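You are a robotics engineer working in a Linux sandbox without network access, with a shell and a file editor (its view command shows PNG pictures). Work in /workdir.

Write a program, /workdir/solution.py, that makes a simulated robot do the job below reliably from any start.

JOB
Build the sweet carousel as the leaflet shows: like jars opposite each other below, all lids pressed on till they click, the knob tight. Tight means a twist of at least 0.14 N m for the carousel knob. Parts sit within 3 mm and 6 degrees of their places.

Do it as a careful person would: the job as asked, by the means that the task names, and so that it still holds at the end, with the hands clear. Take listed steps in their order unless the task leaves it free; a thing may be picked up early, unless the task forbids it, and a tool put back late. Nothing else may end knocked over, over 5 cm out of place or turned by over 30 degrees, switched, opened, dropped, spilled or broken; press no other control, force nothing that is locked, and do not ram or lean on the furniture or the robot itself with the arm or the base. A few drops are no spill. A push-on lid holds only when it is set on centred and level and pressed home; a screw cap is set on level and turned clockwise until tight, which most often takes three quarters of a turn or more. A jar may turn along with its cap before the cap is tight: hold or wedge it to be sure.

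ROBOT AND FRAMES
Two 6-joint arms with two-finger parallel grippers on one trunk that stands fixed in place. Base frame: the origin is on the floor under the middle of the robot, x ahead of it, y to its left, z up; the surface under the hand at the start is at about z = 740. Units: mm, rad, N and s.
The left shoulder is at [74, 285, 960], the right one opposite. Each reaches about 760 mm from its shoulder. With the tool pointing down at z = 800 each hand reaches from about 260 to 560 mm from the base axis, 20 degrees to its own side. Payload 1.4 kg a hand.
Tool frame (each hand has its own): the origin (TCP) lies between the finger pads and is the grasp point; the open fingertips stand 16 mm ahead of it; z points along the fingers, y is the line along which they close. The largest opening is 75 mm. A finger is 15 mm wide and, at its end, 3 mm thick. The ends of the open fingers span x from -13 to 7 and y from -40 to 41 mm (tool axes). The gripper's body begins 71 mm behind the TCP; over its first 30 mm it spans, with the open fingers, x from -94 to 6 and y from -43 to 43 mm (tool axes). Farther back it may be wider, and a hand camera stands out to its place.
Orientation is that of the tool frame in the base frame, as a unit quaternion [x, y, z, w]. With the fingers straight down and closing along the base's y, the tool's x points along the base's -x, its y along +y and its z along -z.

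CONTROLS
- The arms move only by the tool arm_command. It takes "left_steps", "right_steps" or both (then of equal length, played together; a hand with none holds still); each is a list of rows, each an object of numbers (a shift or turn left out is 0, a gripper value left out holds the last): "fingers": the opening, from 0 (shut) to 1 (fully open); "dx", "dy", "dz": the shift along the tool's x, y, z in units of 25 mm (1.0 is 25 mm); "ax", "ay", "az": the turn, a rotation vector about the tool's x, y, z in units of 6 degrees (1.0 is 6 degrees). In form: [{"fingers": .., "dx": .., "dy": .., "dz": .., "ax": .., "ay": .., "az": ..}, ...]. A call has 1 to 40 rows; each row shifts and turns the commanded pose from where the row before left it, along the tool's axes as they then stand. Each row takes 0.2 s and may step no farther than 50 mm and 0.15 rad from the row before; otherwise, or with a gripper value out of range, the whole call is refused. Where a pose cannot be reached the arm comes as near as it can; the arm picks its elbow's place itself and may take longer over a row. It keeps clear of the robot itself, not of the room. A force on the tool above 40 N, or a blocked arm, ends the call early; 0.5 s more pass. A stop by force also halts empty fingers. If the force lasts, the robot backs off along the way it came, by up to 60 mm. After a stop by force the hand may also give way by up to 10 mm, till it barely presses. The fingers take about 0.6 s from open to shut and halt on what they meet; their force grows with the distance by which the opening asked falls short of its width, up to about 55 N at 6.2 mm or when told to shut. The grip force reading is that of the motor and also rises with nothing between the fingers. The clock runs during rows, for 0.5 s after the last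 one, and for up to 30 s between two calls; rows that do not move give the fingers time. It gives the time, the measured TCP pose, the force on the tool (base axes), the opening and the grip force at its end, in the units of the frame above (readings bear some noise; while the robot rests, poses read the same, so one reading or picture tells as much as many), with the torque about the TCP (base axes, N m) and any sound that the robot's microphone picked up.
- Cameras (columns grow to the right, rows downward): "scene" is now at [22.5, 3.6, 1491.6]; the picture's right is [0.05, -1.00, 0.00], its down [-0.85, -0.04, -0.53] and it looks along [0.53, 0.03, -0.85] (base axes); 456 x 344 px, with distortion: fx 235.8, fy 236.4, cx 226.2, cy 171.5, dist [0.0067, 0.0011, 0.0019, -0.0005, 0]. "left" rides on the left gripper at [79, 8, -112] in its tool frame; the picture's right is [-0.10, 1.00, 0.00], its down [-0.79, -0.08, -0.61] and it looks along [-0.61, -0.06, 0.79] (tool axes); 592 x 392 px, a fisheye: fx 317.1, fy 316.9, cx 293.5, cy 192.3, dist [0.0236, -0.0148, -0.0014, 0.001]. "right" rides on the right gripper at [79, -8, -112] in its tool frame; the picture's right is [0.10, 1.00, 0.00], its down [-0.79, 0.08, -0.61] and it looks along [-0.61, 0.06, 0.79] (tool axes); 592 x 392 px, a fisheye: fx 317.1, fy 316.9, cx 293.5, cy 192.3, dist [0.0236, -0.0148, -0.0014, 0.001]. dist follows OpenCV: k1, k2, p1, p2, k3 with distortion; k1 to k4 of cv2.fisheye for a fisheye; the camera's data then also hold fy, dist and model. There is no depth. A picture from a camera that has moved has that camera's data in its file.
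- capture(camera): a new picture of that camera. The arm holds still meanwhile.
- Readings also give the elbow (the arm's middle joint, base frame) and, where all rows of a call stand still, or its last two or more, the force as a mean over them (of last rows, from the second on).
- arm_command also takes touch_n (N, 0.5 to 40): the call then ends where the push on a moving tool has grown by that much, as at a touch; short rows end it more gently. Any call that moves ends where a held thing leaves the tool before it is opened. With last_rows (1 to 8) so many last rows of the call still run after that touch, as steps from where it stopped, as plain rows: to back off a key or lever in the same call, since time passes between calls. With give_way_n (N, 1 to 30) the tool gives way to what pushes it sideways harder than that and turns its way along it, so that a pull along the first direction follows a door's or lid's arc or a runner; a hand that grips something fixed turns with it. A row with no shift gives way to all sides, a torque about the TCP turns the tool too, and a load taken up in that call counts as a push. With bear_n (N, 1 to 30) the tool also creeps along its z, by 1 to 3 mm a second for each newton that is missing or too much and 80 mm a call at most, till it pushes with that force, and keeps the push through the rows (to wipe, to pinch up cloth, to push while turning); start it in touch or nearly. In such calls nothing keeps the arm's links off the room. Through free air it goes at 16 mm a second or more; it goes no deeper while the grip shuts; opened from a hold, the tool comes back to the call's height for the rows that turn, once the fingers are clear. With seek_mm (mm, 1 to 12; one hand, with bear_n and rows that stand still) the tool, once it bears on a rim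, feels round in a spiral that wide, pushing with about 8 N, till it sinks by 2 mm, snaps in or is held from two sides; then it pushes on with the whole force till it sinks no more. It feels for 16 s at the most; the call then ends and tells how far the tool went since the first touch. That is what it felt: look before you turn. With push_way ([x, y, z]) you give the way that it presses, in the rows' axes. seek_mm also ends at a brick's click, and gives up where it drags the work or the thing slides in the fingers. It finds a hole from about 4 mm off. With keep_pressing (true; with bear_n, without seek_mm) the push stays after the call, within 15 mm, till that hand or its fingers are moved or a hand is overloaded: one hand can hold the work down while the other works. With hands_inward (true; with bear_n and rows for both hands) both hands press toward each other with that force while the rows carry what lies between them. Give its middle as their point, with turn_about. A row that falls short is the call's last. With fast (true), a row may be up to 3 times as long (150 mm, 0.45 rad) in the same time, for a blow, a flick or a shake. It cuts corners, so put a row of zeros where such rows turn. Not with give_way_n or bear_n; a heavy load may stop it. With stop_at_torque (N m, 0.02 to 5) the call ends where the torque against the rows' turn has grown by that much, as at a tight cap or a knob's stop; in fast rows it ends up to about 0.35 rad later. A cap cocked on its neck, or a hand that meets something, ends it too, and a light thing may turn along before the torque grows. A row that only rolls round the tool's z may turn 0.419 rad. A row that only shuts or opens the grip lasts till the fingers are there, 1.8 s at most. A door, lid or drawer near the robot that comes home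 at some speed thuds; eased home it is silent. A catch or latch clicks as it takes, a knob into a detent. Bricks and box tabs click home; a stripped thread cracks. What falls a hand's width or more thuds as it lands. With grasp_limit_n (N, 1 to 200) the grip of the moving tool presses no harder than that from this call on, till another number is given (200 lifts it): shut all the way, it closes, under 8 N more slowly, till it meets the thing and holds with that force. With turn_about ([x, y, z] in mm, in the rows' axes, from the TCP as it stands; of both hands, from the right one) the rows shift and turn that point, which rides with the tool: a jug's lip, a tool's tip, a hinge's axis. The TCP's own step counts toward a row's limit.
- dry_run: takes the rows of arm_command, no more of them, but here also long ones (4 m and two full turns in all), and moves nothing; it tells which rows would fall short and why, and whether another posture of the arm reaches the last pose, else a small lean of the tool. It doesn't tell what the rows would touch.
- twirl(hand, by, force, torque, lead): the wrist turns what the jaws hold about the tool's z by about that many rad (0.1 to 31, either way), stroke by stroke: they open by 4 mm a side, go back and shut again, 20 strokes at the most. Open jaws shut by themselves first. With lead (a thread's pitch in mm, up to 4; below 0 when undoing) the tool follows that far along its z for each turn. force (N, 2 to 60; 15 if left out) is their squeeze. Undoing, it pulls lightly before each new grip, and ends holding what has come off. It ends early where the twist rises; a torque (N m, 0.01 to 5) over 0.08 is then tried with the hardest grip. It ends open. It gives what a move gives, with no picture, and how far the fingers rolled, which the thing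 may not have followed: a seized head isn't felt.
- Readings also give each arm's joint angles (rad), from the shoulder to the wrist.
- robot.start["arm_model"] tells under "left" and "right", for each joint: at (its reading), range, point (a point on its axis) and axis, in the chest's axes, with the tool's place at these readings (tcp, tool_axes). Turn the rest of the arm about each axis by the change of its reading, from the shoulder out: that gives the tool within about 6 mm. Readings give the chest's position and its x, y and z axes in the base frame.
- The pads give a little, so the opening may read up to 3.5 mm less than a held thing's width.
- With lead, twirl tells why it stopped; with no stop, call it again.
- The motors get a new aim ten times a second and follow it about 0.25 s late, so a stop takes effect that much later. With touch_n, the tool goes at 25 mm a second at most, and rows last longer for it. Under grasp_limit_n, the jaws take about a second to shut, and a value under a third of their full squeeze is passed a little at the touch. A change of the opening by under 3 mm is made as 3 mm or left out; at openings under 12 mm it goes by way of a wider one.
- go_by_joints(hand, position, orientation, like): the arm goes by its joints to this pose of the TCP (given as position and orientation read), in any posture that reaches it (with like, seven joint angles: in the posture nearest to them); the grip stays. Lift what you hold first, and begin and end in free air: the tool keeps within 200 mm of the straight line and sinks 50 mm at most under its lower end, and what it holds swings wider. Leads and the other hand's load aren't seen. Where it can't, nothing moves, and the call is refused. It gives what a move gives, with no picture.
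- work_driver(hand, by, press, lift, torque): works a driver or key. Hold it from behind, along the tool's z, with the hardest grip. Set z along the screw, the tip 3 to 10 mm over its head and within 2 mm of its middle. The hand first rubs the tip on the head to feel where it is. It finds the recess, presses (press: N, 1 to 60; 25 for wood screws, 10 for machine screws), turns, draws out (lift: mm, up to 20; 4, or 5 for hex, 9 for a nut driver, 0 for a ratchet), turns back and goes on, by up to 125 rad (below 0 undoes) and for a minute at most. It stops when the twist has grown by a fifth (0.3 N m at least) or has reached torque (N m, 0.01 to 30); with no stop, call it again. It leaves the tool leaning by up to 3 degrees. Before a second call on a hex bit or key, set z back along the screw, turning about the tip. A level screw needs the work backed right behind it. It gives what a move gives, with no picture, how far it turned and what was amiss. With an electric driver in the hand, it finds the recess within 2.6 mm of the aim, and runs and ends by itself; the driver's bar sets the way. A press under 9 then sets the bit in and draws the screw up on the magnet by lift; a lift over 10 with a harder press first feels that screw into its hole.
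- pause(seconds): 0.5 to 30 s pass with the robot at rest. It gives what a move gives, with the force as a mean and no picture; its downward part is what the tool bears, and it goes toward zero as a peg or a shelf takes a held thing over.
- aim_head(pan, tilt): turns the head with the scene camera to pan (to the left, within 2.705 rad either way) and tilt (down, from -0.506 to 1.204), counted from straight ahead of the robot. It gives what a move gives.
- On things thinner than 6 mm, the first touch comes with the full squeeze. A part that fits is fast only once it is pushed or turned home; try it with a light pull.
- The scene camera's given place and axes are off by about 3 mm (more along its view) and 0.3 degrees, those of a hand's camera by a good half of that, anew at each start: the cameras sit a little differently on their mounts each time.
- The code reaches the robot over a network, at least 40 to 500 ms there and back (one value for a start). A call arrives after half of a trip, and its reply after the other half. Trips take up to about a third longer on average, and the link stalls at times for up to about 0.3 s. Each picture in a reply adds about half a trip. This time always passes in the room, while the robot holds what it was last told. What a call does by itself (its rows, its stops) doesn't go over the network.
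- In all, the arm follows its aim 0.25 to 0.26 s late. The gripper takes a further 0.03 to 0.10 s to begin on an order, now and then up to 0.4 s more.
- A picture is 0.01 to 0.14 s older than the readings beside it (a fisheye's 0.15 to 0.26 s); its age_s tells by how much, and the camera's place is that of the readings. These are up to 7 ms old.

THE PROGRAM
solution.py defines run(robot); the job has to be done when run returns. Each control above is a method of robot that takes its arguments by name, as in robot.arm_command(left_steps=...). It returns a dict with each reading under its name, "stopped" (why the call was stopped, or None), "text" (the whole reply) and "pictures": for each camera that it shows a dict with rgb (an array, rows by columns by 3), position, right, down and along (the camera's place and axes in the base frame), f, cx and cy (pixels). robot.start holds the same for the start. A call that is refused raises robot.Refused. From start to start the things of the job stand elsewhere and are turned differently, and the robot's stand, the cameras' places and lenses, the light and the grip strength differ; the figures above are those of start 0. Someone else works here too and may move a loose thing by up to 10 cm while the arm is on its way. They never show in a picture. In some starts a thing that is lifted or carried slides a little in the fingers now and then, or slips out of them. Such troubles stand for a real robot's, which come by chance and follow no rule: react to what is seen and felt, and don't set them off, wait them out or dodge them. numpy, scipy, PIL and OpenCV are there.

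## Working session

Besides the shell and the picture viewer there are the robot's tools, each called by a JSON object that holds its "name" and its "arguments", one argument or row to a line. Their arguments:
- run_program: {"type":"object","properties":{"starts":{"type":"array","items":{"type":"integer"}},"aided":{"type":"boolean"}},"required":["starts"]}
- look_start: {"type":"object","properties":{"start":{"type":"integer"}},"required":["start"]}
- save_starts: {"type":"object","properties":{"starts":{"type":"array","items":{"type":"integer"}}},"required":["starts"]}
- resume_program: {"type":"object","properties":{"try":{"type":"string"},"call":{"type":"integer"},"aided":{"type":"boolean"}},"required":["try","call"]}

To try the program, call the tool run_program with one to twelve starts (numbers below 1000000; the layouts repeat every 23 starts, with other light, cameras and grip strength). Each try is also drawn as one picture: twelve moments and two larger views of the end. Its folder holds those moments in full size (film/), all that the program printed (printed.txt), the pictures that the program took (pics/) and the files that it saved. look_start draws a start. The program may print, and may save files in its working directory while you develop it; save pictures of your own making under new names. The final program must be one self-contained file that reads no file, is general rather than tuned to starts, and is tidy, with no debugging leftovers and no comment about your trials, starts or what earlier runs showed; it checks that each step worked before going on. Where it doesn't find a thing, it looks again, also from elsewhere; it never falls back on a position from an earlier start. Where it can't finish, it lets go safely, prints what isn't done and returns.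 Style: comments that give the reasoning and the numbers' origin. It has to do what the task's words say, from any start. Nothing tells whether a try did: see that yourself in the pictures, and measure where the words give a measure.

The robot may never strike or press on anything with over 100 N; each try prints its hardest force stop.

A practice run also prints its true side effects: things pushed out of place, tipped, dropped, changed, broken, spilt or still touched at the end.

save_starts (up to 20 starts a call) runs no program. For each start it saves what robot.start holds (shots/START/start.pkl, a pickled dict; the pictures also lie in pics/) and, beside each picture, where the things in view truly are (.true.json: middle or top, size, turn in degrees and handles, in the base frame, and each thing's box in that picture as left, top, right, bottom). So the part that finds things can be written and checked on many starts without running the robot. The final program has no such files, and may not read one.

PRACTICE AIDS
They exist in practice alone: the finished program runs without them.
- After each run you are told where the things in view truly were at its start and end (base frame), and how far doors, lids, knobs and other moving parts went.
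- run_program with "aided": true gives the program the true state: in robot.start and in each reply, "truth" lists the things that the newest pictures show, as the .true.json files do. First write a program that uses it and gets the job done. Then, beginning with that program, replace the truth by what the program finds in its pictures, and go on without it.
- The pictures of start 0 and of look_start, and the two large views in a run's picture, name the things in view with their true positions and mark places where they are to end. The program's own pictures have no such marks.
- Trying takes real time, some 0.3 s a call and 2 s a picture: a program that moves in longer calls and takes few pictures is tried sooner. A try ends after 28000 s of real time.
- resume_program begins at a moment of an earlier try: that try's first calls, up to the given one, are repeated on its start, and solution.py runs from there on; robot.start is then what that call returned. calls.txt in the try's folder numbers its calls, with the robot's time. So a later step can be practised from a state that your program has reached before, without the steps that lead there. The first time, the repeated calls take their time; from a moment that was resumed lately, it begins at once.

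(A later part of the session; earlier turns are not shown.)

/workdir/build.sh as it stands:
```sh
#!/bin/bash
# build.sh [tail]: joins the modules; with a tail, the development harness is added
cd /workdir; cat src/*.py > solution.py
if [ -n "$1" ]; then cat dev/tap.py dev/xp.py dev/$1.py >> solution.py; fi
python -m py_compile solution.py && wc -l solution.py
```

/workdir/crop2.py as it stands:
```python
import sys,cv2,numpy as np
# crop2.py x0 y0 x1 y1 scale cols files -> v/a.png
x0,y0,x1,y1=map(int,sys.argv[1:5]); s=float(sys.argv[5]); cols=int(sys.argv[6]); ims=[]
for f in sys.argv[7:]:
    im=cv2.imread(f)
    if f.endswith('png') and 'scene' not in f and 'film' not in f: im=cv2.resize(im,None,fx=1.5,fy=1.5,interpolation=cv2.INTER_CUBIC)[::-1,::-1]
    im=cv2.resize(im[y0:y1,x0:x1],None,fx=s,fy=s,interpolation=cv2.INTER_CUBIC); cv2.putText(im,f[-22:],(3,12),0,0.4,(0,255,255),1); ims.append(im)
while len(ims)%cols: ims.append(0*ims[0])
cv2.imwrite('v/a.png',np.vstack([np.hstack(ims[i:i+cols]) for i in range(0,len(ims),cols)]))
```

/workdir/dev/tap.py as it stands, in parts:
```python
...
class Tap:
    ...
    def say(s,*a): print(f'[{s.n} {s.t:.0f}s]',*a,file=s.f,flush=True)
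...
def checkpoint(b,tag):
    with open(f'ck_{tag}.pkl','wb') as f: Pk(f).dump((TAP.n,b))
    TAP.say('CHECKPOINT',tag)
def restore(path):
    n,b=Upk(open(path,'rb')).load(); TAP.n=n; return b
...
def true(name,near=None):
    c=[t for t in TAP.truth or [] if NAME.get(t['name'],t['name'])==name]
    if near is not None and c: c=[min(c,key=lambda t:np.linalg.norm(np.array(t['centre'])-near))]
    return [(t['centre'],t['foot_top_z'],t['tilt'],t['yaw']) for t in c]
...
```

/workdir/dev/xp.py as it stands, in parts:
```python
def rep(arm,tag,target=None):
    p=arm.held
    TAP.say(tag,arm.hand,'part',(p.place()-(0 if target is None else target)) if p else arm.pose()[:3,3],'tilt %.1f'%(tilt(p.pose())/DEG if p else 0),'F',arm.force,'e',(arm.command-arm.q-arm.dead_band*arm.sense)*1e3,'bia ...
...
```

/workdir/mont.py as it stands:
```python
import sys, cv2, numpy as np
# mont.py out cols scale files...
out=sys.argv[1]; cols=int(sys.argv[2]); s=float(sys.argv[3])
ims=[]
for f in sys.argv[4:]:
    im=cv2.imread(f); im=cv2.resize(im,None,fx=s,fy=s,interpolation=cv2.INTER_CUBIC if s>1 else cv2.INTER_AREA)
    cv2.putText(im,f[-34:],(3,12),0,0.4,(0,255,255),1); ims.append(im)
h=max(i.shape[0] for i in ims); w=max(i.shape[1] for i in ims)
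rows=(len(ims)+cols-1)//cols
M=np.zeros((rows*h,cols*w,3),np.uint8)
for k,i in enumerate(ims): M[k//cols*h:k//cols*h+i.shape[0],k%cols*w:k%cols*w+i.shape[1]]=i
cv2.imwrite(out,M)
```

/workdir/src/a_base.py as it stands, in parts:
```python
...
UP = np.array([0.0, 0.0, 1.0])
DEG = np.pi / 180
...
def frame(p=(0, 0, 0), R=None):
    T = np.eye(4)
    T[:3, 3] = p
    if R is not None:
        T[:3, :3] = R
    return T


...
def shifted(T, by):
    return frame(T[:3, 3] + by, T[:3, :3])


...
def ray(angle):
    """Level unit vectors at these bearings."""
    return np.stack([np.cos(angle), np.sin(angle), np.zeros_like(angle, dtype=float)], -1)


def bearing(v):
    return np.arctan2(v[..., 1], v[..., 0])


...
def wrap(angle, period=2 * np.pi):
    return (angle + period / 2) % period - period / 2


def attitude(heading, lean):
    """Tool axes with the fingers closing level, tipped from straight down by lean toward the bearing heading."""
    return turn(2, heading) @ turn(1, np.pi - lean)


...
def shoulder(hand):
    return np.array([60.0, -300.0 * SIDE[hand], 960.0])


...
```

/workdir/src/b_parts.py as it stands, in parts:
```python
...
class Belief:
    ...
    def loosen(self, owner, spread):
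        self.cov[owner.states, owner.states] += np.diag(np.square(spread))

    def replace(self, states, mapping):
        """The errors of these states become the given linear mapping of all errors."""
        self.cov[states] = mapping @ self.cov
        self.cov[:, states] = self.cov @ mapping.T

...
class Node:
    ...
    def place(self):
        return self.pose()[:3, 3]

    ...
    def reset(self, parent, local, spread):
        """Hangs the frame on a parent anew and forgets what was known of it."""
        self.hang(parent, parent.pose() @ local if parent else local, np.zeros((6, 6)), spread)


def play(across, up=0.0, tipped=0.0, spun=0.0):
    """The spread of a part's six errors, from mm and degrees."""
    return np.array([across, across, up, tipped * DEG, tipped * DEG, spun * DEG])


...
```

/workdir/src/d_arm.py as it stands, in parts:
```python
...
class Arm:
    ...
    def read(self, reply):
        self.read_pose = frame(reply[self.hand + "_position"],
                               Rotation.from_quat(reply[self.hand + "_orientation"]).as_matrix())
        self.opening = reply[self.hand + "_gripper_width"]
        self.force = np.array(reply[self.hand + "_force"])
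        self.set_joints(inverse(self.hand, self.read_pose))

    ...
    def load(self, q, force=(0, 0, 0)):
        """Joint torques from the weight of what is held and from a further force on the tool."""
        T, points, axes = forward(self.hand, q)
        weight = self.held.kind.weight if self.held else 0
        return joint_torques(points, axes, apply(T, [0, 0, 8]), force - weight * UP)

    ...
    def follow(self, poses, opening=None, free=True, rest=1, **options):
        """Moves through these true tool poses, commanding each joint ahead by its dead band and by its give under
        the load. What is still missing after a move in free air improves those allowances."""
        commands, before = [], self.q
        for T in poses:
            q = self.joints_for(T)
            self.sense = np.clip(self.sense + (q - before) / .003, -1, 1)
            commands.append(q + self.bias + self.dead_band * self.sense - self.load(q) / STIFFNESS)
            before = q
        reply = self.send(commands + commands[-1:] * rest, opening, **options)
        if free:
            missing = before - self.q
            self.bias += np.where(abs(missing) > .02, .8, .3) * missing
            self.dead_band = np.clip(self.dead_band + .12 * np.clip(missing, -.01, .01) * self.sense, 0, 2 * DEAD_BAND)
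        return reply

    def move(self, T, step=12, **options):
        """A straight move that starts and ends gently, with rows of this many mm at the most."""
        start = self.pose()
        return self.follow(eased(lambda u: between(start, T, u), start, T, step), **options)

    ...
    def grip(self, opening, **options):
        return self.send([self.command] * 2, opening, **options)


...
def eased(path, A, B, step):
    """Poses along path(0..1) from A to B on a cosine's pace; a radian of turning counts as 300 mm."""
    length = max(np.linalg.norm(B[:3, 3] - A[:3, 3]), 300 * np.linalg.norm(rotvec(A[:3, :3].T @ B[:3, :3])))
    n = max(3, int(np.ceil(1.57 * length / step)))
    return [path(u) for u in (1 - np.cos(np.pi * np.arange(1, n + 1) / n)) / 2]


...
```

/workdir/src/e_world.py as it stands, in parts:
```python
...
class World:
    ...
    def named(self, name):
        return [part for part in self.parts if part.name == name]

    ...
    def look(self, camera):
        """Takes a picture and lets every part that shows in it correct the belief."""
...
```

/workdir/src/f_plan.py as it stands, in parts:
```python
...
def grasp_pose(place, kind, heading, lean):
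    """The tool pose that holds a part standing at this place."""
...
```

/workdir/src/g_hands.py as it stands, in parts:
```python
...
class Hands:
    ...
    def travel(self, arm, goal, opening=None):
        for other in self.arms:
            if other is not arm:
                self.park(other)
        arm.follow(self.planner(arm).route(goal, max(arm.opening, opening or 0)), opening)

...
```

```bash
cd /workdir && cat runs/016_start0/trace.txt | cut -c1-250
```

```text
[120 267s] 20 [] -1
[120 267s] 30 [] -1
[120 267s] 40 [-40] 40
[120 267s] 50 [-55] 55
[120 267s] 60 [-60] 60
[120 267s] 70 [-65] 65
[123 275s] look left st:0.9/3 kk:0.5/0 n 2
[123 275s] knob [ -0.1  -0.5 216.5] st spin -25.769248147200624 [([530.0, -7.0, 850.0], [740.0, 961.0], 0, -87.0)]
[125 282s] 0 turned 119 off [-0.2  2.  -0.2] lag 0.4 read [-5.02, 1.6, -1.3] [  3. -13.   0.] w 27.5 14.6 q3 1.24
[129 296s] 1 turned 203 off [-0.2  1.2 -0.5] lag 0.9 read [-4.84, 1.38, -0.89] [ 5. -8.  7.] w 27.2 15.2 q3 1.25
[132 303s] look left st:0.9/0 kk:0.6/1 n 2
[132 303s] knob [  0.6  -0.6 215.9] st spin -25.77575376125518 [([530.0, -7.0, 850.0], [740.0, 961.0], 0, -87.0)]
[134 311s] 2 turned 287 off [-0.3  1.1 -0.5] lag 0.5 read [-5.32, 1.23, -1.6] [  2. -10.   5.] w 27.4 14.8 q3 1.24
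[138 325s] 3 turned 371 off [-0.3  0.6  0.4] lag 0.4 read [-4.43, 1.37, 0.42] [ 3. -8.  7.] w 27.4 14.3 q3 1.24
[141 331s] look left st:1.0/0 kk:0.5/0 n 2
[141 331s] knob [  0.9  -0.5 215.3] st spin -25.77132548088538 [([530.0, -7.0, 850.0], [740.0, 961.0], 0, -87.0)]
[143 339s] 4 turned 455 off [-0.2  0.3  0.1] lag 0.5 read [-4.35, 0.65, -1.24] [  2. -10.   5.] w 27.4 8.8 q3 1.24
[147 353s] 5 turned 539 off [ 0.2 -1.2 -0. ] lag 0.2 read [-4.26, 0.69, -1.34] [-4. -1.  7.] w 27.4 14.5 q3 1.24
[150 359s] look left st:0.9/0 kk:0.6/1 n 2
[150 359s] knob [  1.5  -0.5 214.8] st spin -25.773230613778356 [([530.0, -7.0, 850.0], [740.0, 961.0], 0, -87.0)]
[152 367s] 6 turned 623 off [-0.5  0.1 -0. ] lag 0.3 read [-4.84, 1.08, -0.9] [  0. -13.   7.] w 27.5 10.1 q3 1.23
[156 380s] 7 turned 707 off [-0.3 -0.7 -0.2] lag -0.1 read [-5.29, 1.09, -1.0] [-1. -7.  2.] w 27.4 13.1 q3 1.23
[159 387s] look left st:1.0/0 kk:0.7/1 n 2
[159 387s] knob [  2.   -0.4 214.2] st spin -25.77244720074257 [([530.0, -7.0, 850.0], [740.0, 961.0], 0, -87.0)]
[161 395s] 8 turned 791 off [-0.6 -1.3  0.3] lag 0.2 read [-3.58, 0.5, -1.24] [-2.  0.  4.] w 27.0 14.1 q3 1.25
[165 408s] 9 turned 875 off [-0.5 -1.8 -0.1] lag 0.4 read [-4.27, 0.36, -0.28] [-2. -2.  5.] w 27.2 14.3 q3 1.24
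[168 415s] look left st:1.0/0 kk:0.7/1 n 2
[168 415s] knob [  2.7  -0.4 213.4] st spin -25.76398198996254 [([530.0, -7.0, 850.0], [740.0, 961.0], 0, -87.0)]
[170 423s] 10 turned 959 off [-0.9 -1.3  0.2] lag 0.0 read [-5.99, 1.13, 0.13] [ -2. -19.   4.] w 27.5 10.4 q3 1.22
[174 436s] 11 turned 1043 off [-1.  -1.2 -0.8] lag 0.1 read [-5.07, 0.48, -1.32] [ 4. -8.  4.] w 27.2 13.2 q3 1.23
[177 442s] look left st:1.0/0 kk:0.6/0 n 2
[177 442s] knob [  3.   -0.4 212.8] st spin -25.756592295297168 [([531.0, -7.0, 850.0], [740.0, 961.0], 0, -87.0)]
[179 450s] 12 turned 1127 off [-1.3 -1.6 -0.8] lag -0.3 read [-5.83, 0.43, -0.73] [  1. -21.   4.] w 27.2 15.7 q3 1.21
[183 464s] 13 turned 1211 off [-0.7 -2.9  1.8] lag -0.2 read [-4.69, 0.03, -0.17] [ 3. -7.  6.] w 27.0 13.2 q3 1.22
[186 470s] look left st:1.0/0 kk:0.6/0 n 2
[186 470s] knob [  3.2  -0.3 212. ] st spin -25.75811434164192 [([531.0, -7.0, 850.0], [740.0, 961.0], 0, -87.0)]
[188 479s] 14 turned 1295 off [-1.4 -2.2  2.9] lag -0.3 read [-5.0, 0.41, 0.04] [ -1. -11.   6.] w 27.4 13.3 q3 1.22
[192 492s] 15 turned 1379 off [-1.3 -2.5  0.7] lag -0.4 read [-4.82, 0.44, 0.04] [-2. -5.  7.] w 27.4 13.7 q3 1.23
[196 498s] look left st:0.9/3 kk:0.6/5 n 6
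[196 498s] knob [  1.7  -0.6 211.2] [([531.0, -7.0, 918.0], [888.0, 948.0], 0, -101.0)] [([531.0, -7.0, 850.0], [740.0, 961.0], 0, -87.0)]
[196 498s] CHECKPOINT tight
```

```bash
cd /workdir && python - <<'EOF'
p='src/d_arm.py'; s=open(p).read()
s=s.replace('''        commands, before = [], self.q
''','''        # A row that only moves the fingers lasts till they are there.
        commands, before = [] if opening is None else [self.command], self.q
''')
open(p,'w').write(s)
EOF
cat > dev/t7.py <<'EOF'
def main(robot):
    H=restore('/workdir/runs/016_start0/ck_tight.pkl'); w=H.world; L,R=H.arms; foot=w.named('foot')[0]; knob=w.named('knob')[0]; st=w.named('small tier')[0]
    knob.reset(foot,frame([0,0,211.5]),play(.1,.5,.2)); w.look('left')
    own=bearing(foot.place()-shoulder('left')); lean=58*DEG; span=55*DEG; total=1379; place=knob.place()
    pose=lambda a,d=0:grasp_pose(place-d*UP,knob.kind,own+a,lean)
    L.move(pose(-42*DEG)); a1=-42*DEG
    us=np.cumsum([1,2]+[3]*11+[2,1])/39
    for k in range(16):
        L.follow([pose(a1+u*(span-a1)) for u in us],27+12,rest=0,free=False)
        if k%3==0: w.belief.loosen(knob,play(0,2)); w.look('left'); place=knob.place(); TAP.say('knob',knob.local[:3,3],'st spin',bearing(st.pose()[:3,0])/DEG,true('foot'))
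        a1=-span
        r=L.follow([pose(span-2*u*span,2*u) for u in us],0,free=False,rest=1,grasp_limit_n=15); total+=110
        TAP.say(k,'turned',total,'off',L.pose()[:3,3]-pose(a1)[:3,3],'lag %.1f'%(wrap(bearing(L.pose()[:3,1])-np.pi/2-a1-own)/DEG),'read',r['left_force'],np.array(r['left_moment'])*100,'w',L.opening,r['left_gripper_force'],'q3 %.2f'%L.q[2],'dq',(L.command-L.q)*1e3)
        if r['left_moment'][2]>.22: break
    L.grip(27+14); L.move(shifted(L.pose(),-50*ray(own+a1)+25*UP)); w.belief.loosen(knob,play(0,2)); w.look('left'); TAP.say('knob',knob.local[:3,3],true('small tier'),true('foot'))
    checkpoint(H,'tight')
    # drag the small tier
    c=st.place(); toward=bearing(shoulder('left')-c); spin=bearing(st.pose()[:3,0]); a0=toward+wrap(spin+60*DEG-toward,120*DEG); by=-np.sign(wrap(a0-toward))*60*DEG
    def at(a,h):
        Rm=attitude(own+.5*wrap(a-toward),35*DEG); return frame(c+70*ray(a)+(10+h)*UP-Rm@[6.5,0,16],Rm)
    TAP.say('drag',wrap(a0-toward)/DEG,by/DEG)
    H.travel(L,at(a0,30),0); L.move(at(a0,-10),free=False); rep(L,'touch'); TAP.say(L.pose()[:3,3]-at(a0,0)[:3,3])
    L.follow(eased(lambda u:at(a0+u*by,-10),at(a0,0),at(a0+by,0),15),free=False); rep(L,'dragged'); TAP.say(L.pose()[:3,3]-at(a0+by,0)[:3,3])
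    L.move(at(a0+by,30)); w.belief.loosen(st,play(.5,0,1,40)); w.look('left'); TAP.say(true('small tier'),true('large tier'),true('foot'),bearing(st.pose()[:3,0])/DEG)
EOF
./build.sh t7
```

```text
1293 solution.py
```

{"name": "resume_program", "arguments": {
  "try": "016_start0",
  "call": 196,
  "aided": true
}}

```text
start 0: the program ran to its end; ended at 743 s after 48 calls; force stops 0; side effects: none; picture: runs/017_start0/film.png
truly, at the start (base frame, mm): carousel foot middle [530.0, -7.0, 850.0], turned -87.0 degrees; nylon washer middle [340.0, 21.0, 744.0], turned 62.0 degrees; large carousel tier middle [510.0, 402.0, 755.0], turned -21.0 degrees; lemon drop jar middle [576.0, 141.0, 774.0], turned -69.0 degrees; grape drop jar middle [609.0, -131.0, 774.0], turned -95.0 degrees; lemon drop jar middle [499.0, -400.0, 774.0], turned -90.0 degrees; grape drop jar middle [559.0, -501.0, 774.0], turned 8.0 degrees; small carousel tier middle [363.0, 173.0, 770.0], turned -90.0 degrees; mint drop jar middle [589.0, -389.0, 768.0], turned -18.0 degrees; mint drop jar middle [530.0, -186.0, 768.0], turned 95.0 degrees; mint drop jar middle [350.0, -338.0, 768.0], turned 18.0 degrees; spindle sleeve middle [310.0, -91.0, 777.0], turned 125.0 degrees; large jar lid middle [397.0, -143.0, 747.0], turned -179.0 degrees; large jar lid middle [512.0, -280.0, 747.0], turned -71.0 degrees; large jar lid middle [425.0, -243.0, 747.0], turned 22.0 degrees; large jar lid middle [354.0, -422.0, 747.0], turned 66.0 degrees
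truly, at the end (base frame, mm): large carousel tier middle [531.0, -7.0, 798.0], turned -68.0 degrees; lemon drop jar middle [576.0, 141.0, 774.0], turned -69.0 degrees; grape drop jar middle [609.0, -131.0, 774.0], turned -95.0 degrees; lemon drop jar middle [499.0, -400.0, 774.0], turned -90.0 degrees; grape drop jar middle [559.0, -501.0, 774.0], turned 8.0 degrees; small carousel tier middle [530.0, -8.0, 918.0], turned -161.0 degrees; mint drop jar middle [589.0, -389.0, 768.0], turned -18.0 degrees; mint drop jar middle [530.0, -186.0, 768.0], turned 95.0 degrees; mint drop jar middle [350.0, -338.0, 768.0], turned 18.0 degrees; spindle sleeve middle [531.0, -7.0, 850.0], turned 139.0 degrees; large jar lid middle [397.0, -143.0, 747.0], turned -179.0 degrees; large jar lid middle [512.0, -280.0, 747.0], turned -71.0 degrees; large jar lid middle [425.0, -243.0, 747.0], turned 22.0 degrees; large jar lid middle [354.0, -422.0, 747.0], turned 66.0 degrees; small jar lid middle [319.0, -162.0, 747.0], turned -179.0 degrees; small jar lid middle [424.0, -323.0, 747.0], turned -22.0 degrees
```

```bash
cd /workdir && cat runs/017_start0/trace.txt | cut -c1-250
```

```text
[197 0s] look left st:0.9/0 kk:0.5/0 n 6
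[200 507s] look left st:0.9/0 kk:0.5/0 n 2
[200 507s] knob [ -0.   -0.  212.1] st spin -25.743173943877196 [([531.0, -7.0, 850.0], [740.0, 961.0], 0, -87.0)]
[201 515s] 0 turned 1489 off [ 1.1  0.8 -1.2] lag 0.3 read [-3.1, 0.4, 0.5] [-6. -3.  8.] w 27.5 14.6 q3 1.02 dq [  1.7  18.4 -14.9   8.2  -5.8   1.3]
[203 528s] 1 turned 1599 off [1.2 0.5 0. ] lag 0.5 read [-3.5, -0.3, -0.5] [-3.  3.  7.] w 27.4 13.3 q3 1.02 dq [  2.1  23.5 -21.3  17.4  -5.6  -4.8]
[205 542s] 2 turned 1709 off [ 1.2 -0.2 -0.3] lag 0.5 read [-6.5, 1.0, -3.2] [-2. -1.  7.] w 27.2 12.6 q3 1.02 dq [  0.9  19.5 -14.8  13.2  -5.8  -6.6]
[207 548s] look left st:0.9/0 kk:0.5/0 n 2
[207 548s] knob [ -0.  -0. 211.] st spin -25.74713016838237 [([531.0, -7.0, 850.0], [740.0, 961.0], 0, -87.0)]
[208 556s] 3 turned 1819 off [1.4 0.2 0. ] lag 0.5 read [-3.6, 0.2, -1.4] [0. 4. 1.] w 27.0 13.4 q3 1.03 dq [  1.7  24.2 -24.4  23.8  -3.5  -9.1]
[210 570s] 4 turned 1929 off [ 1.5 -0.7 -0.2] lag 0.3 read [0.8, -0.4, 0.5] [-3.  1.  5.] w 27.2 9.5 q3 1.01 dq [ 0.3 15.7 -8.1  9.  -5.2 -3.5]
[212 583s] 5 turned 2039 off [ 1.4 -1.3  0.3] lag 0.5 read [-4.4, -0.4, 0.2] [0. 0. 4.] w 27.0 13.3 q3 1.03 dq [ -0.6  22.7 -21.3  25.4  -5.3 -13.2]
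[214 589s] look left st:0.9/0 kk:0.5/0 n 2
[214 589s] knob [ -0.   -0.  210.1] st spin -25.744914316789917 [([531.0, -7.0, 850.0], [740.0, 961.0], 0, -87.0)]
[215 597s] 6 turned 2149 off [ 1.5 -1.4  0.5] lag 0.4 read [-4.5, 0.1, 0.3] [ -5. -10.  12.] w 27.0 13.3 q3 1.02 dq [ -0.5  18.2 -11.9  16.6  -2.3  -9.9]
[217 610s] 7 turned 2259 off [ 1.6 -1.4  0.2] lag 0.6 read [-2.9, 0.0, -0.3] [ 4. -3. 19.] w 27.2 13.5 q3 1.02 dq [ -1.8  17.9 -10.1  15.  -10.2 -13.5]
[219 624s] 8 turned 2369 off [ 1.4 -1.7 -0.1] lag 0.7 read [-4.4, -0.3, -0.3] [ 1.  0. 15.] w 27.4 9.2 q3 1.03 dq [ -1.   22.5 -23.5  29.6  -4.9 -18.1]
[221 630s] look left st:0.9/0 kk:0.5/0 n 2
[221 630s] knob [ -0.   -0.  209.6] st spin -25.749149733949967 []
[222 638s] 9 turned 2479 off [ 1.3 -1.4 -0. ] lag 1.0 read [-4.2, -0.6, -0.7] [ 5.  3. 17.] w 27.2 13.3 q3 1.03 dq [ -3.6  24.  -21.4  25.7 -16.5 -21.9]
[224 652s] 10 turned 2589 off [ 1.8 -2.3  0.1] lag 1.0 read [-3.6, -0.6, -0.3] [ 3.  2. 19.] w 27.2 12.9 q3 1.04 dq [ -2.   23.  -24.7  36.7  -7.5 -29.7]
[226 665s] 11 turned 2699 off [ 1.7 -2.3 -0.4] lag 1.0 read [-5.0, -0.3, -0.2] [ 3. -5. 19.] w 27.2 13.2 q3 1.02 dq [ -3.5  17.1 -11.8  21.5 -12.7 -26.3]
[228 671s] look left st:0.9/0 kk:0.5/0 n 2
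[228 671s] knob [ -0.   -0.  209.7] st spin -25.754376956190544 []
[229 679s] 12 turned 2809 off [ 2.  -2.4 -1.6] lag 0.7 read [-5.2, -0.7, -1.8] [ 4. -5. 20.] w 27.2 13.2 q3 1.03 dq [ -3.1  15.6 -14.3  24.6  -9.  -18.4]
[231 692s] 13 turned 2919 off [ 1.9 -2.2 -0.5] lag 0.7 read [-4.7, -0.5, -0.1] [-2. -1. 13.] w 27.2 13.5 q3 1.02 dq [ -1.1  12.6  -6.3  17.1  -4.  -22.2]
[233 706s] 14 turned 3029 off [ 2.  -2.4 -0.9] lag 0.9 read [-6.0, 0.4, -1.2] [ 2. -4. 12.] w 27.4 12.9 q3 1.02 dq [ -1.9  11.1  -4.2  16.3  -6.6 -26.7]
[235 712s] look left st:0.9/0 kk:0.0/0 n 1
[235 712s] knob [ -0.   -0.  209.7] st spin -25.761275661329908 []
[236 720s] 15 turned 3139 off [ 1.8 -3.  -0.8] lag 1.0 read [-4.7, 0.0, 0.1] [-2. -2. 12.] w 27.4 9.5 q3 1.03 dq [ -4.1  19.4 -20.5  33.4  -9.7 -29. ]
[239 724s] look left st:0.9/0 kk:0.6/0 n 4
[239 724s] knob [ -0.   -0.  208.6] [([531.0, -7.0, 918.0], [888.0, 948.0], 0, -101.0)] []
[239 724s] CHECKPOINT tight
[239 724s] drag 7.1852255829829605 -59.99999999999999
[241 735s] touch left part [465.2  27.8 911.5] tilt 0.0 F [-1.7  0.4  6.9] e [  3.7   4.1  16.3   1.1 -12.1  -7.7] bias [ 4.5 -0.6 -1.  17.8 -4.1 -8.2] w 0.0
[241 735s] [ 1.6 -0.1 -3.5]
[242 740s] dragged left part [525.7  67.2 911.7] tilt 0.0 F [-3.9  1.1 -0.4] e [ 4.7  1.6 17.5 10.3 -2.2 -7.7] bias [ 4.5 -0.6 -1.  17.8 -4.1 -8.2] w 0.0
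[242 740s] [ 2.8 -1.5 -3.3]
[244 742s] look left lt:0.8/4 st:0.8/0 n 9
[244 742s] [([530.0, -8.0, 918.0], [888.0, 948.0], 0, -161.0)] [([531.0, -7.0, 798.0], [783.0, 813.0], 0, -68.0)] [] -85.88367625257166
```

```bash
cd /workdir && cat > dev/t7.py <<'EOF'
def main(robot):
    H=restore('/workdir/runs/017_start0/ck_tight.pkl'); w=H.world; L,R=H.arms; foot=w.named('foot')[0]; knob=w.named('knob')[0]; st=w.named('small tier')[0]
    L.bias[:]=L.bias*0
    own=bearing(foot.place()-shoulder('left')); lean=58*DEG; span=30*DEG; place=knob.place()
    pose=lambda a,d=0:grasp_pose(place-d*UP,knob.kind,own+a,lean)
    L.move(pose(-42*DEG)); a1=-42*DEG
    for k,g in enumerate((25,35,45,200)):
        L.follow([pose(a1+u*(span-a1)) for u in np.arange(1,11)/10],27+12,rest=0)
        w.belief.loosen(knob,play(0,1)); w.look('left'); TAP.say('knob',knob.local[:3,3],true('sleeve'),true('large tier'))
        for j,(a0,a1) in enumerate(((span,24*DEG),(24*DEG,15*DEG),(15*DEG,0),(0,-span))):
            r=L.follow([pose(a0+u*(a1-a0),1) for u in np.arange(1,5)/4],0 if j==0 else None,free=False,rest=2,grasp_limit_n=g)
            TAP.say(g,'off',L.pose()[:3,3]-pose(a1)[:3,3],'lag %.1f'%(wrap(bearing(L.pose()[:3,1])-np.pi/2-a1-own)/DEG),'read',r['left_force'],np.array(r['left_moment'])*100,'w',L.opening,r['left_gripper_force'],'dq',(L.command-L.q)*1e3)
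    L.grip(27+14); L.move(shifted(L.pose(),-50*ray(own+a1)+25*UP)); w.belief.loosen(knob,play(0,2)); w.look('left'); TAP.say('knob',knob.local[:3,3],true('small tier'),true('large tier'))
EOF
./build.sh t7
```

```text
1282 solution.py
```

{"name": "resume_program", "arguments": {
  "try": "017_start0",
  "call": 239,
  "aided": true
}}

```text
start 0: the program ran to its end; ended at 788 s after 28 calls; force stops 0; side effects: none; picture: runs/018_start0/film.png
truly, at the start (base frame, mm): carousel foot middle [530.0, -7.0, 850.0], turned -87.0 degrees; nylon washer middle [340.0, 21.0, 744.0], turned 62.0 degrees; large carousel tier middle [510.0, 402.0, 755.0], turned -21.0 degrees; lemon drop jar middle [576.0, 141.0, 774.0], turned -69.0 degrees; grape drop jar middle [609.0, -131.0, 774.0], turned -95.0 degrees; lemon drop jar middle [499.0, -400.0, 774.0], turned -90.0 degrees; grape drop jar middle [559.0, -501.0, 774.0], turned 8.0 degrees; small carousel tier middle [363.0, 173.0, 770.0], turned -90.0 degrees; mint drop jar middle [589.0, -389.0, 768.0], turned -18.0 degrees; mint drop jar middle [530.0, -186.0, 768.0], turned 95.0 degrees; mint drop jar middle [350.0, -338.0, 768.0], turned 18.0 degrees; spindle sleeve middle [310.0, -91.0, 777.0], turned 125.0 degrees; large jar lid middle [397.0, -143.0, 747.0], turned -179.0 degrees; large jar lid middle [512.0, -280.0, 747.0], turned -71.0 degrees; large jar lid middle [425.0, -243.0, 747.0], turned 22.0 degrees; large jar lid middle [354.0, -422.0, 747.0], turned 66.0 degrees
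truly, at the end (base frame, mm): large carousel tier middle [528.0, -8.0, 798.0], turned -69.0 degrees; lemon drop jar middle [576.0, 141.0, 774.0], turned -69.0 degrees; grape drop jar middle [609.0, -131.0, 774.0], turned -95.0 degrees; lemon drop jar middle [499.0, -400.0, 774.0], turned -90.0 degrees; grape drop jar middle [559.0, -501.0, 774.0], turned 8.0 degrees; small carousel tier middle [529.0, -8.0, 918.0], turned -103.0 degrees; mint drop jar middle [589.0, -389.0, 768.0], turned -18.0 degrees; mint drop jar middle [530.0, -186.0, 768.0], turned 95.0 degrees; mint drop jar middle [350.0, -338.0, 768.0], turned 18.0 degrees; spindle sleeve middle [529.0, -8.0, 850.0], turned 147.0 degrees; large jar lid middle [397.0, -143.0, 747.0], turned -179.0 degrees; large jar lid middle [512.0, -280.0, 747.0], turned -71.0 degrees; large jar lid middle [425.0, -243.0, 747.0], turned 22.0 degrees; large jar lid middle [354.0, -422.0, 747.0], turned 66.0 degrees; small jar lid middle [319.0, -162.0, 747.0], turned -179.0 degrees; small jar lid middle [424.0, -323.0, 747.0], turned -22.0 degrees
```

```bash
cd /workdir && cat runs/018_start0/trace.txt | cut -c1-200; python crop2.py 340 230 560 500 1.3 5 runs/018_start0/o*.jpg
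```

```text
[242 731s] look left st:0.9/0 kk:0.5/0 n 2
[242 731s] knob [ -0.   -0.  208.1] [] [([530.0, -7.0, 798.0], [783.0, 813.0], 0, -68.0)]
[243 735s] 25 off [ 4.9  0.8 -2. ] lag 0.8 read [3.2, -3.2, 0.5] [ 8.  4. 18.] w 27.0 26.8 dq [  2.1 -33.4  20.7   8.5 -19.4  -8.1]
[244 738s] 25 off [ 4.6 -0.1 -1.8] lag 1.3 read [0.0, -1.7, -0.1] [-4. -6. 23.] w 27.0 27.3 dq [ -0.8 -32.3  17.1  13.8 -25.6 -20.9]
[245 740s] 25 off [ 4.3 -1.2 -1.5] lag 1.0 read [1.7, -2.4, 0.2] [-6. -4. 16.] w 27.0 26.9 dq [ -3.9 -29.6  11.3  23.3 -26.2 -15.5]
[246 742s] 25 off [ 2.7 -2.4 -1. ] lag 0.9 read [-2.5, -1.0, 0.1] [  0. -12.  24.] w 27.0 25.0 dq [ -7.4   1.7   0.2  27.5 -25.7 -20.2]
[248 746s] look left st:0.9/0 kk:0.0/0 n 1
[248 746s] knob [ -0.   -0.  208.1] [] [([530.0, -7.0, 798.0], [783.0, 813.0], 0, -68.0)]
[249 749s] 35 off [ 4.5  0.4 -1.2] lag 0.8 read [3.4, -4.2, 0.1] [12.  6. 21.] w 26.9 30.9 dq [  0.9 -32.2  18.6  13.7 -22.9 -10.2]
[250 751s] 35 off [ 4.  -0.3 -1.2] lag 1.4 read [2.0, -2.8, -0.8] [-5.  3. 31.] w 27.0 31.7 dq [ -2.2 -33.1  21.    9.6 -30.1 -21.9]
[251 754s] 35 off [ 4.2 -1.1 -1.1] lag 0.7 read [3.3, -3.7, -0.4] [ 5.  3. 20.] w 26.9 31.3 dq [ -1.3 -30.4  12.8  23.6 -20.  -13.6]
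[252 756s] 35 off [ 2.8 -2.6 -1. ] lag 1.4 read [-2.8, -3.1, -0.5] [ 6. -6. 38.] w 26.9 31.2 dq [ -8.5   3.3  -9.8  46.1 -33.6 -30.9]
[254 759s] look left st:0.9/0 kk:0.0/0 n 1
[254 759s] knob [ -0.   -0.  208.1] [] [([530.0, -7.0, 798.0], [783.0, 813.0], 0, -68.0)]
[255 763s] 45 off [ 3.4  0.6 -0.2] lag 0.8 read [3.2, -4.1, 0.5] [11.  4. 16.] w 26.9 41.2 dq [  0.8 -30.3  22.8   2.1 -22.5 -10.5]
[256 765s] 45 off [ 4.4 -0.2 -0.3] lag 1.3 read [3.3, -4.2, -0.4] [13. 10. 38.] w 26.7 41.0 dq [ -0.3 -32.3  21.6  10.2 -27.7 -21.2]
[257 767s] 45 off [ 3.8 -1.3 -0.3] lag 1.1 read [3.8, -3.8, -0.4] [-1.  5. 26.] w 26.9 41.2 dq [ -4.1 -28.8  12.7  22.2 -29.7 -17.6]
[258 769s] 45 off [ 2.1 -2.4  0.1] lag 0.9 read [-2.9, -2.1, -2.3] [-1. -9. 39.] w 26.7 41.4 dq [ -6.    1.1  -1.2  31.6 -24.5 -25.8]
[260 772s] look left st:0.9/1 kk:0.0/0 n 1
[260 772s] knob [ -0.   -0.  208.1] [] [([530.0, -7.0, 798.0], [783.0, 813.0], 0, -68.0)]
[261 776s] 200 off [ 3.4  0.4 -0.2] lag 1.1 read [3.3, -4.1, 0.0] [21. 10. 36.] w 26.9 55.3 dq [ -0.1 -33.8  28.2  -2.5 -27.8 -15.6]
[262 778s] 200 off [ 4.2 -0.6 -0.2] lag 1.6 read [2.6, -4.6, 0.1] [18.  2. 53.] w 26.6 55.3 dq [ -3.  -32.   16.6  19.9 -36.4 -23.3]
[263 780s] 200 off [ 3.6 -1.4  0.2] lag 1.3 read [3.8, -5.0, 0.7] [ 9.  3. 29.] w 26.7 54.9 dq [ -5.3 -29.1  14.5  21.  -35.  -19.5]
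[264 782s] 200 off [ 1.1 -2.8  0.2] lag 1.3 read [-2.8, -2.4, -0.2] [ 6. -2. 40.] w 26.6 55.1 dq [ -9.2   2.7  -2.3  31.5 -34.1 -31.1]
[267 787s] look left st:0.7/5 kk:0.7/1 n 8
[267 787s] knob [ -0.   -0.  208.5] [([529.0, -8.0, 918.0], [888.0, 948.0], 0, -103.0)] [([528.0, -8.0, 798.0], [783.0, 813.0], 0, -69.0)]
```

View /workdir/v/a.png

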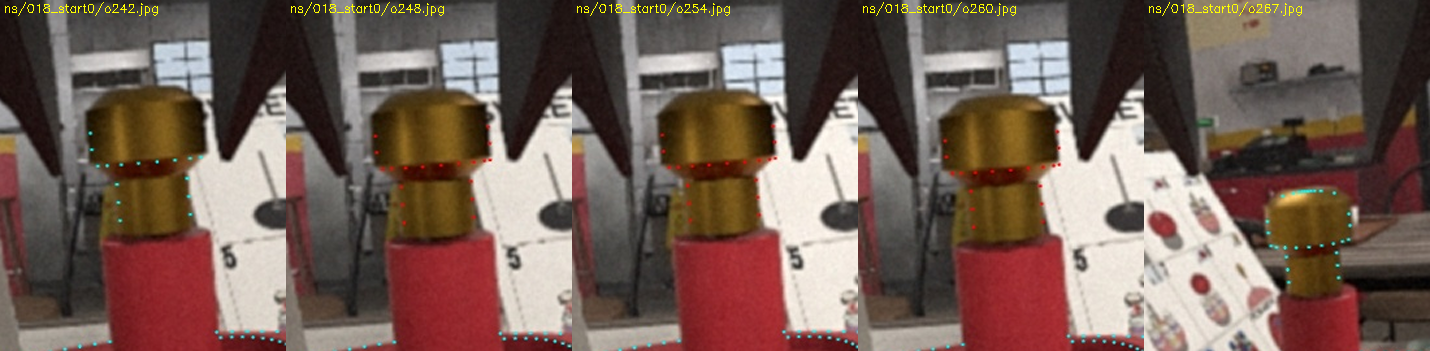

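```bash
cd /workdir && cat dev/t1.py && python - <<'EOF'
import json,glob
from collections import Counter
for s in range(23):
    seen={}
    for f in glob.glob(f'shots/{s}/pics/*.true.json'):
        for t in json.load(open(f))['things']: seen[(t['name'],tuple(t['centre']))]=1
    c=Counter(k[0] for k in seen); print(s,len(seen),c['small jar lid'],[k for k in c if 'knob' in k],end=' | ')
EOF
```

```text
def main(robot):
    H=Hands(robot); w=H.world; H.unfold(); w.look('scene'); print(len(w.parts),os.path.exists('/workdir/runs/005_start0/log.pkl'))
    foot=w.named('foot')[0]
    for arm in H.arms:
        own=np.mean([p.place() for p in w.parts if apart(p.place(),shoulder(arm.hand))<520],0)
        H.peek(arm,own,330,60*DEG,.3); H.peek(arm,own,280,40*DEG,-.3); H.peek(arm,foot.place()+60*UP,330,35*DEG)
        TAP.say(arm.hand,arm.errors[:3],arm.errors[3:22]*1e3)
    E=np.array([min((p.place()[:2]-t['centre'][:2] for p in w.named(NAME[t['name']])),key=np.linalg.norm,default=(99,99)) for t in robot.start['truth']])
    print(len(w.parts),np.median(E,0),np.abs(E-np.median(E,0)).max(1))
    checkpoint(H,'survey')
0 16 0 [] | 1 16 0 [] | 2 16 0 [] | 3 16 0 [] | 4 16 0 [] | 5 16 0 [] | 6 16 0 [] | 7 16 0 [] | 8 16 0 [] | 9 16 0 [] | 10 16 0 [] | 11 16 0 [] | 12 16 0 [] | 13 16 0 [] | 14 16 0 [] | 15 16 0 [] | 16 16 0 [] | 17 16 0 [] | 18 16 0 [] | 19 16 0 [] | 20 16 0 [] | 21 16 0 [] | 22 16 0 [] | 
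```

```bash
cd /workdir && python mont.py v/a.png 4 0.85 $(for s in 1 3 5 6 8 10 11 13 14 17 19 22; do echo shots/$s/pics/000_scene.png; done)
```

```text
(no output)
```

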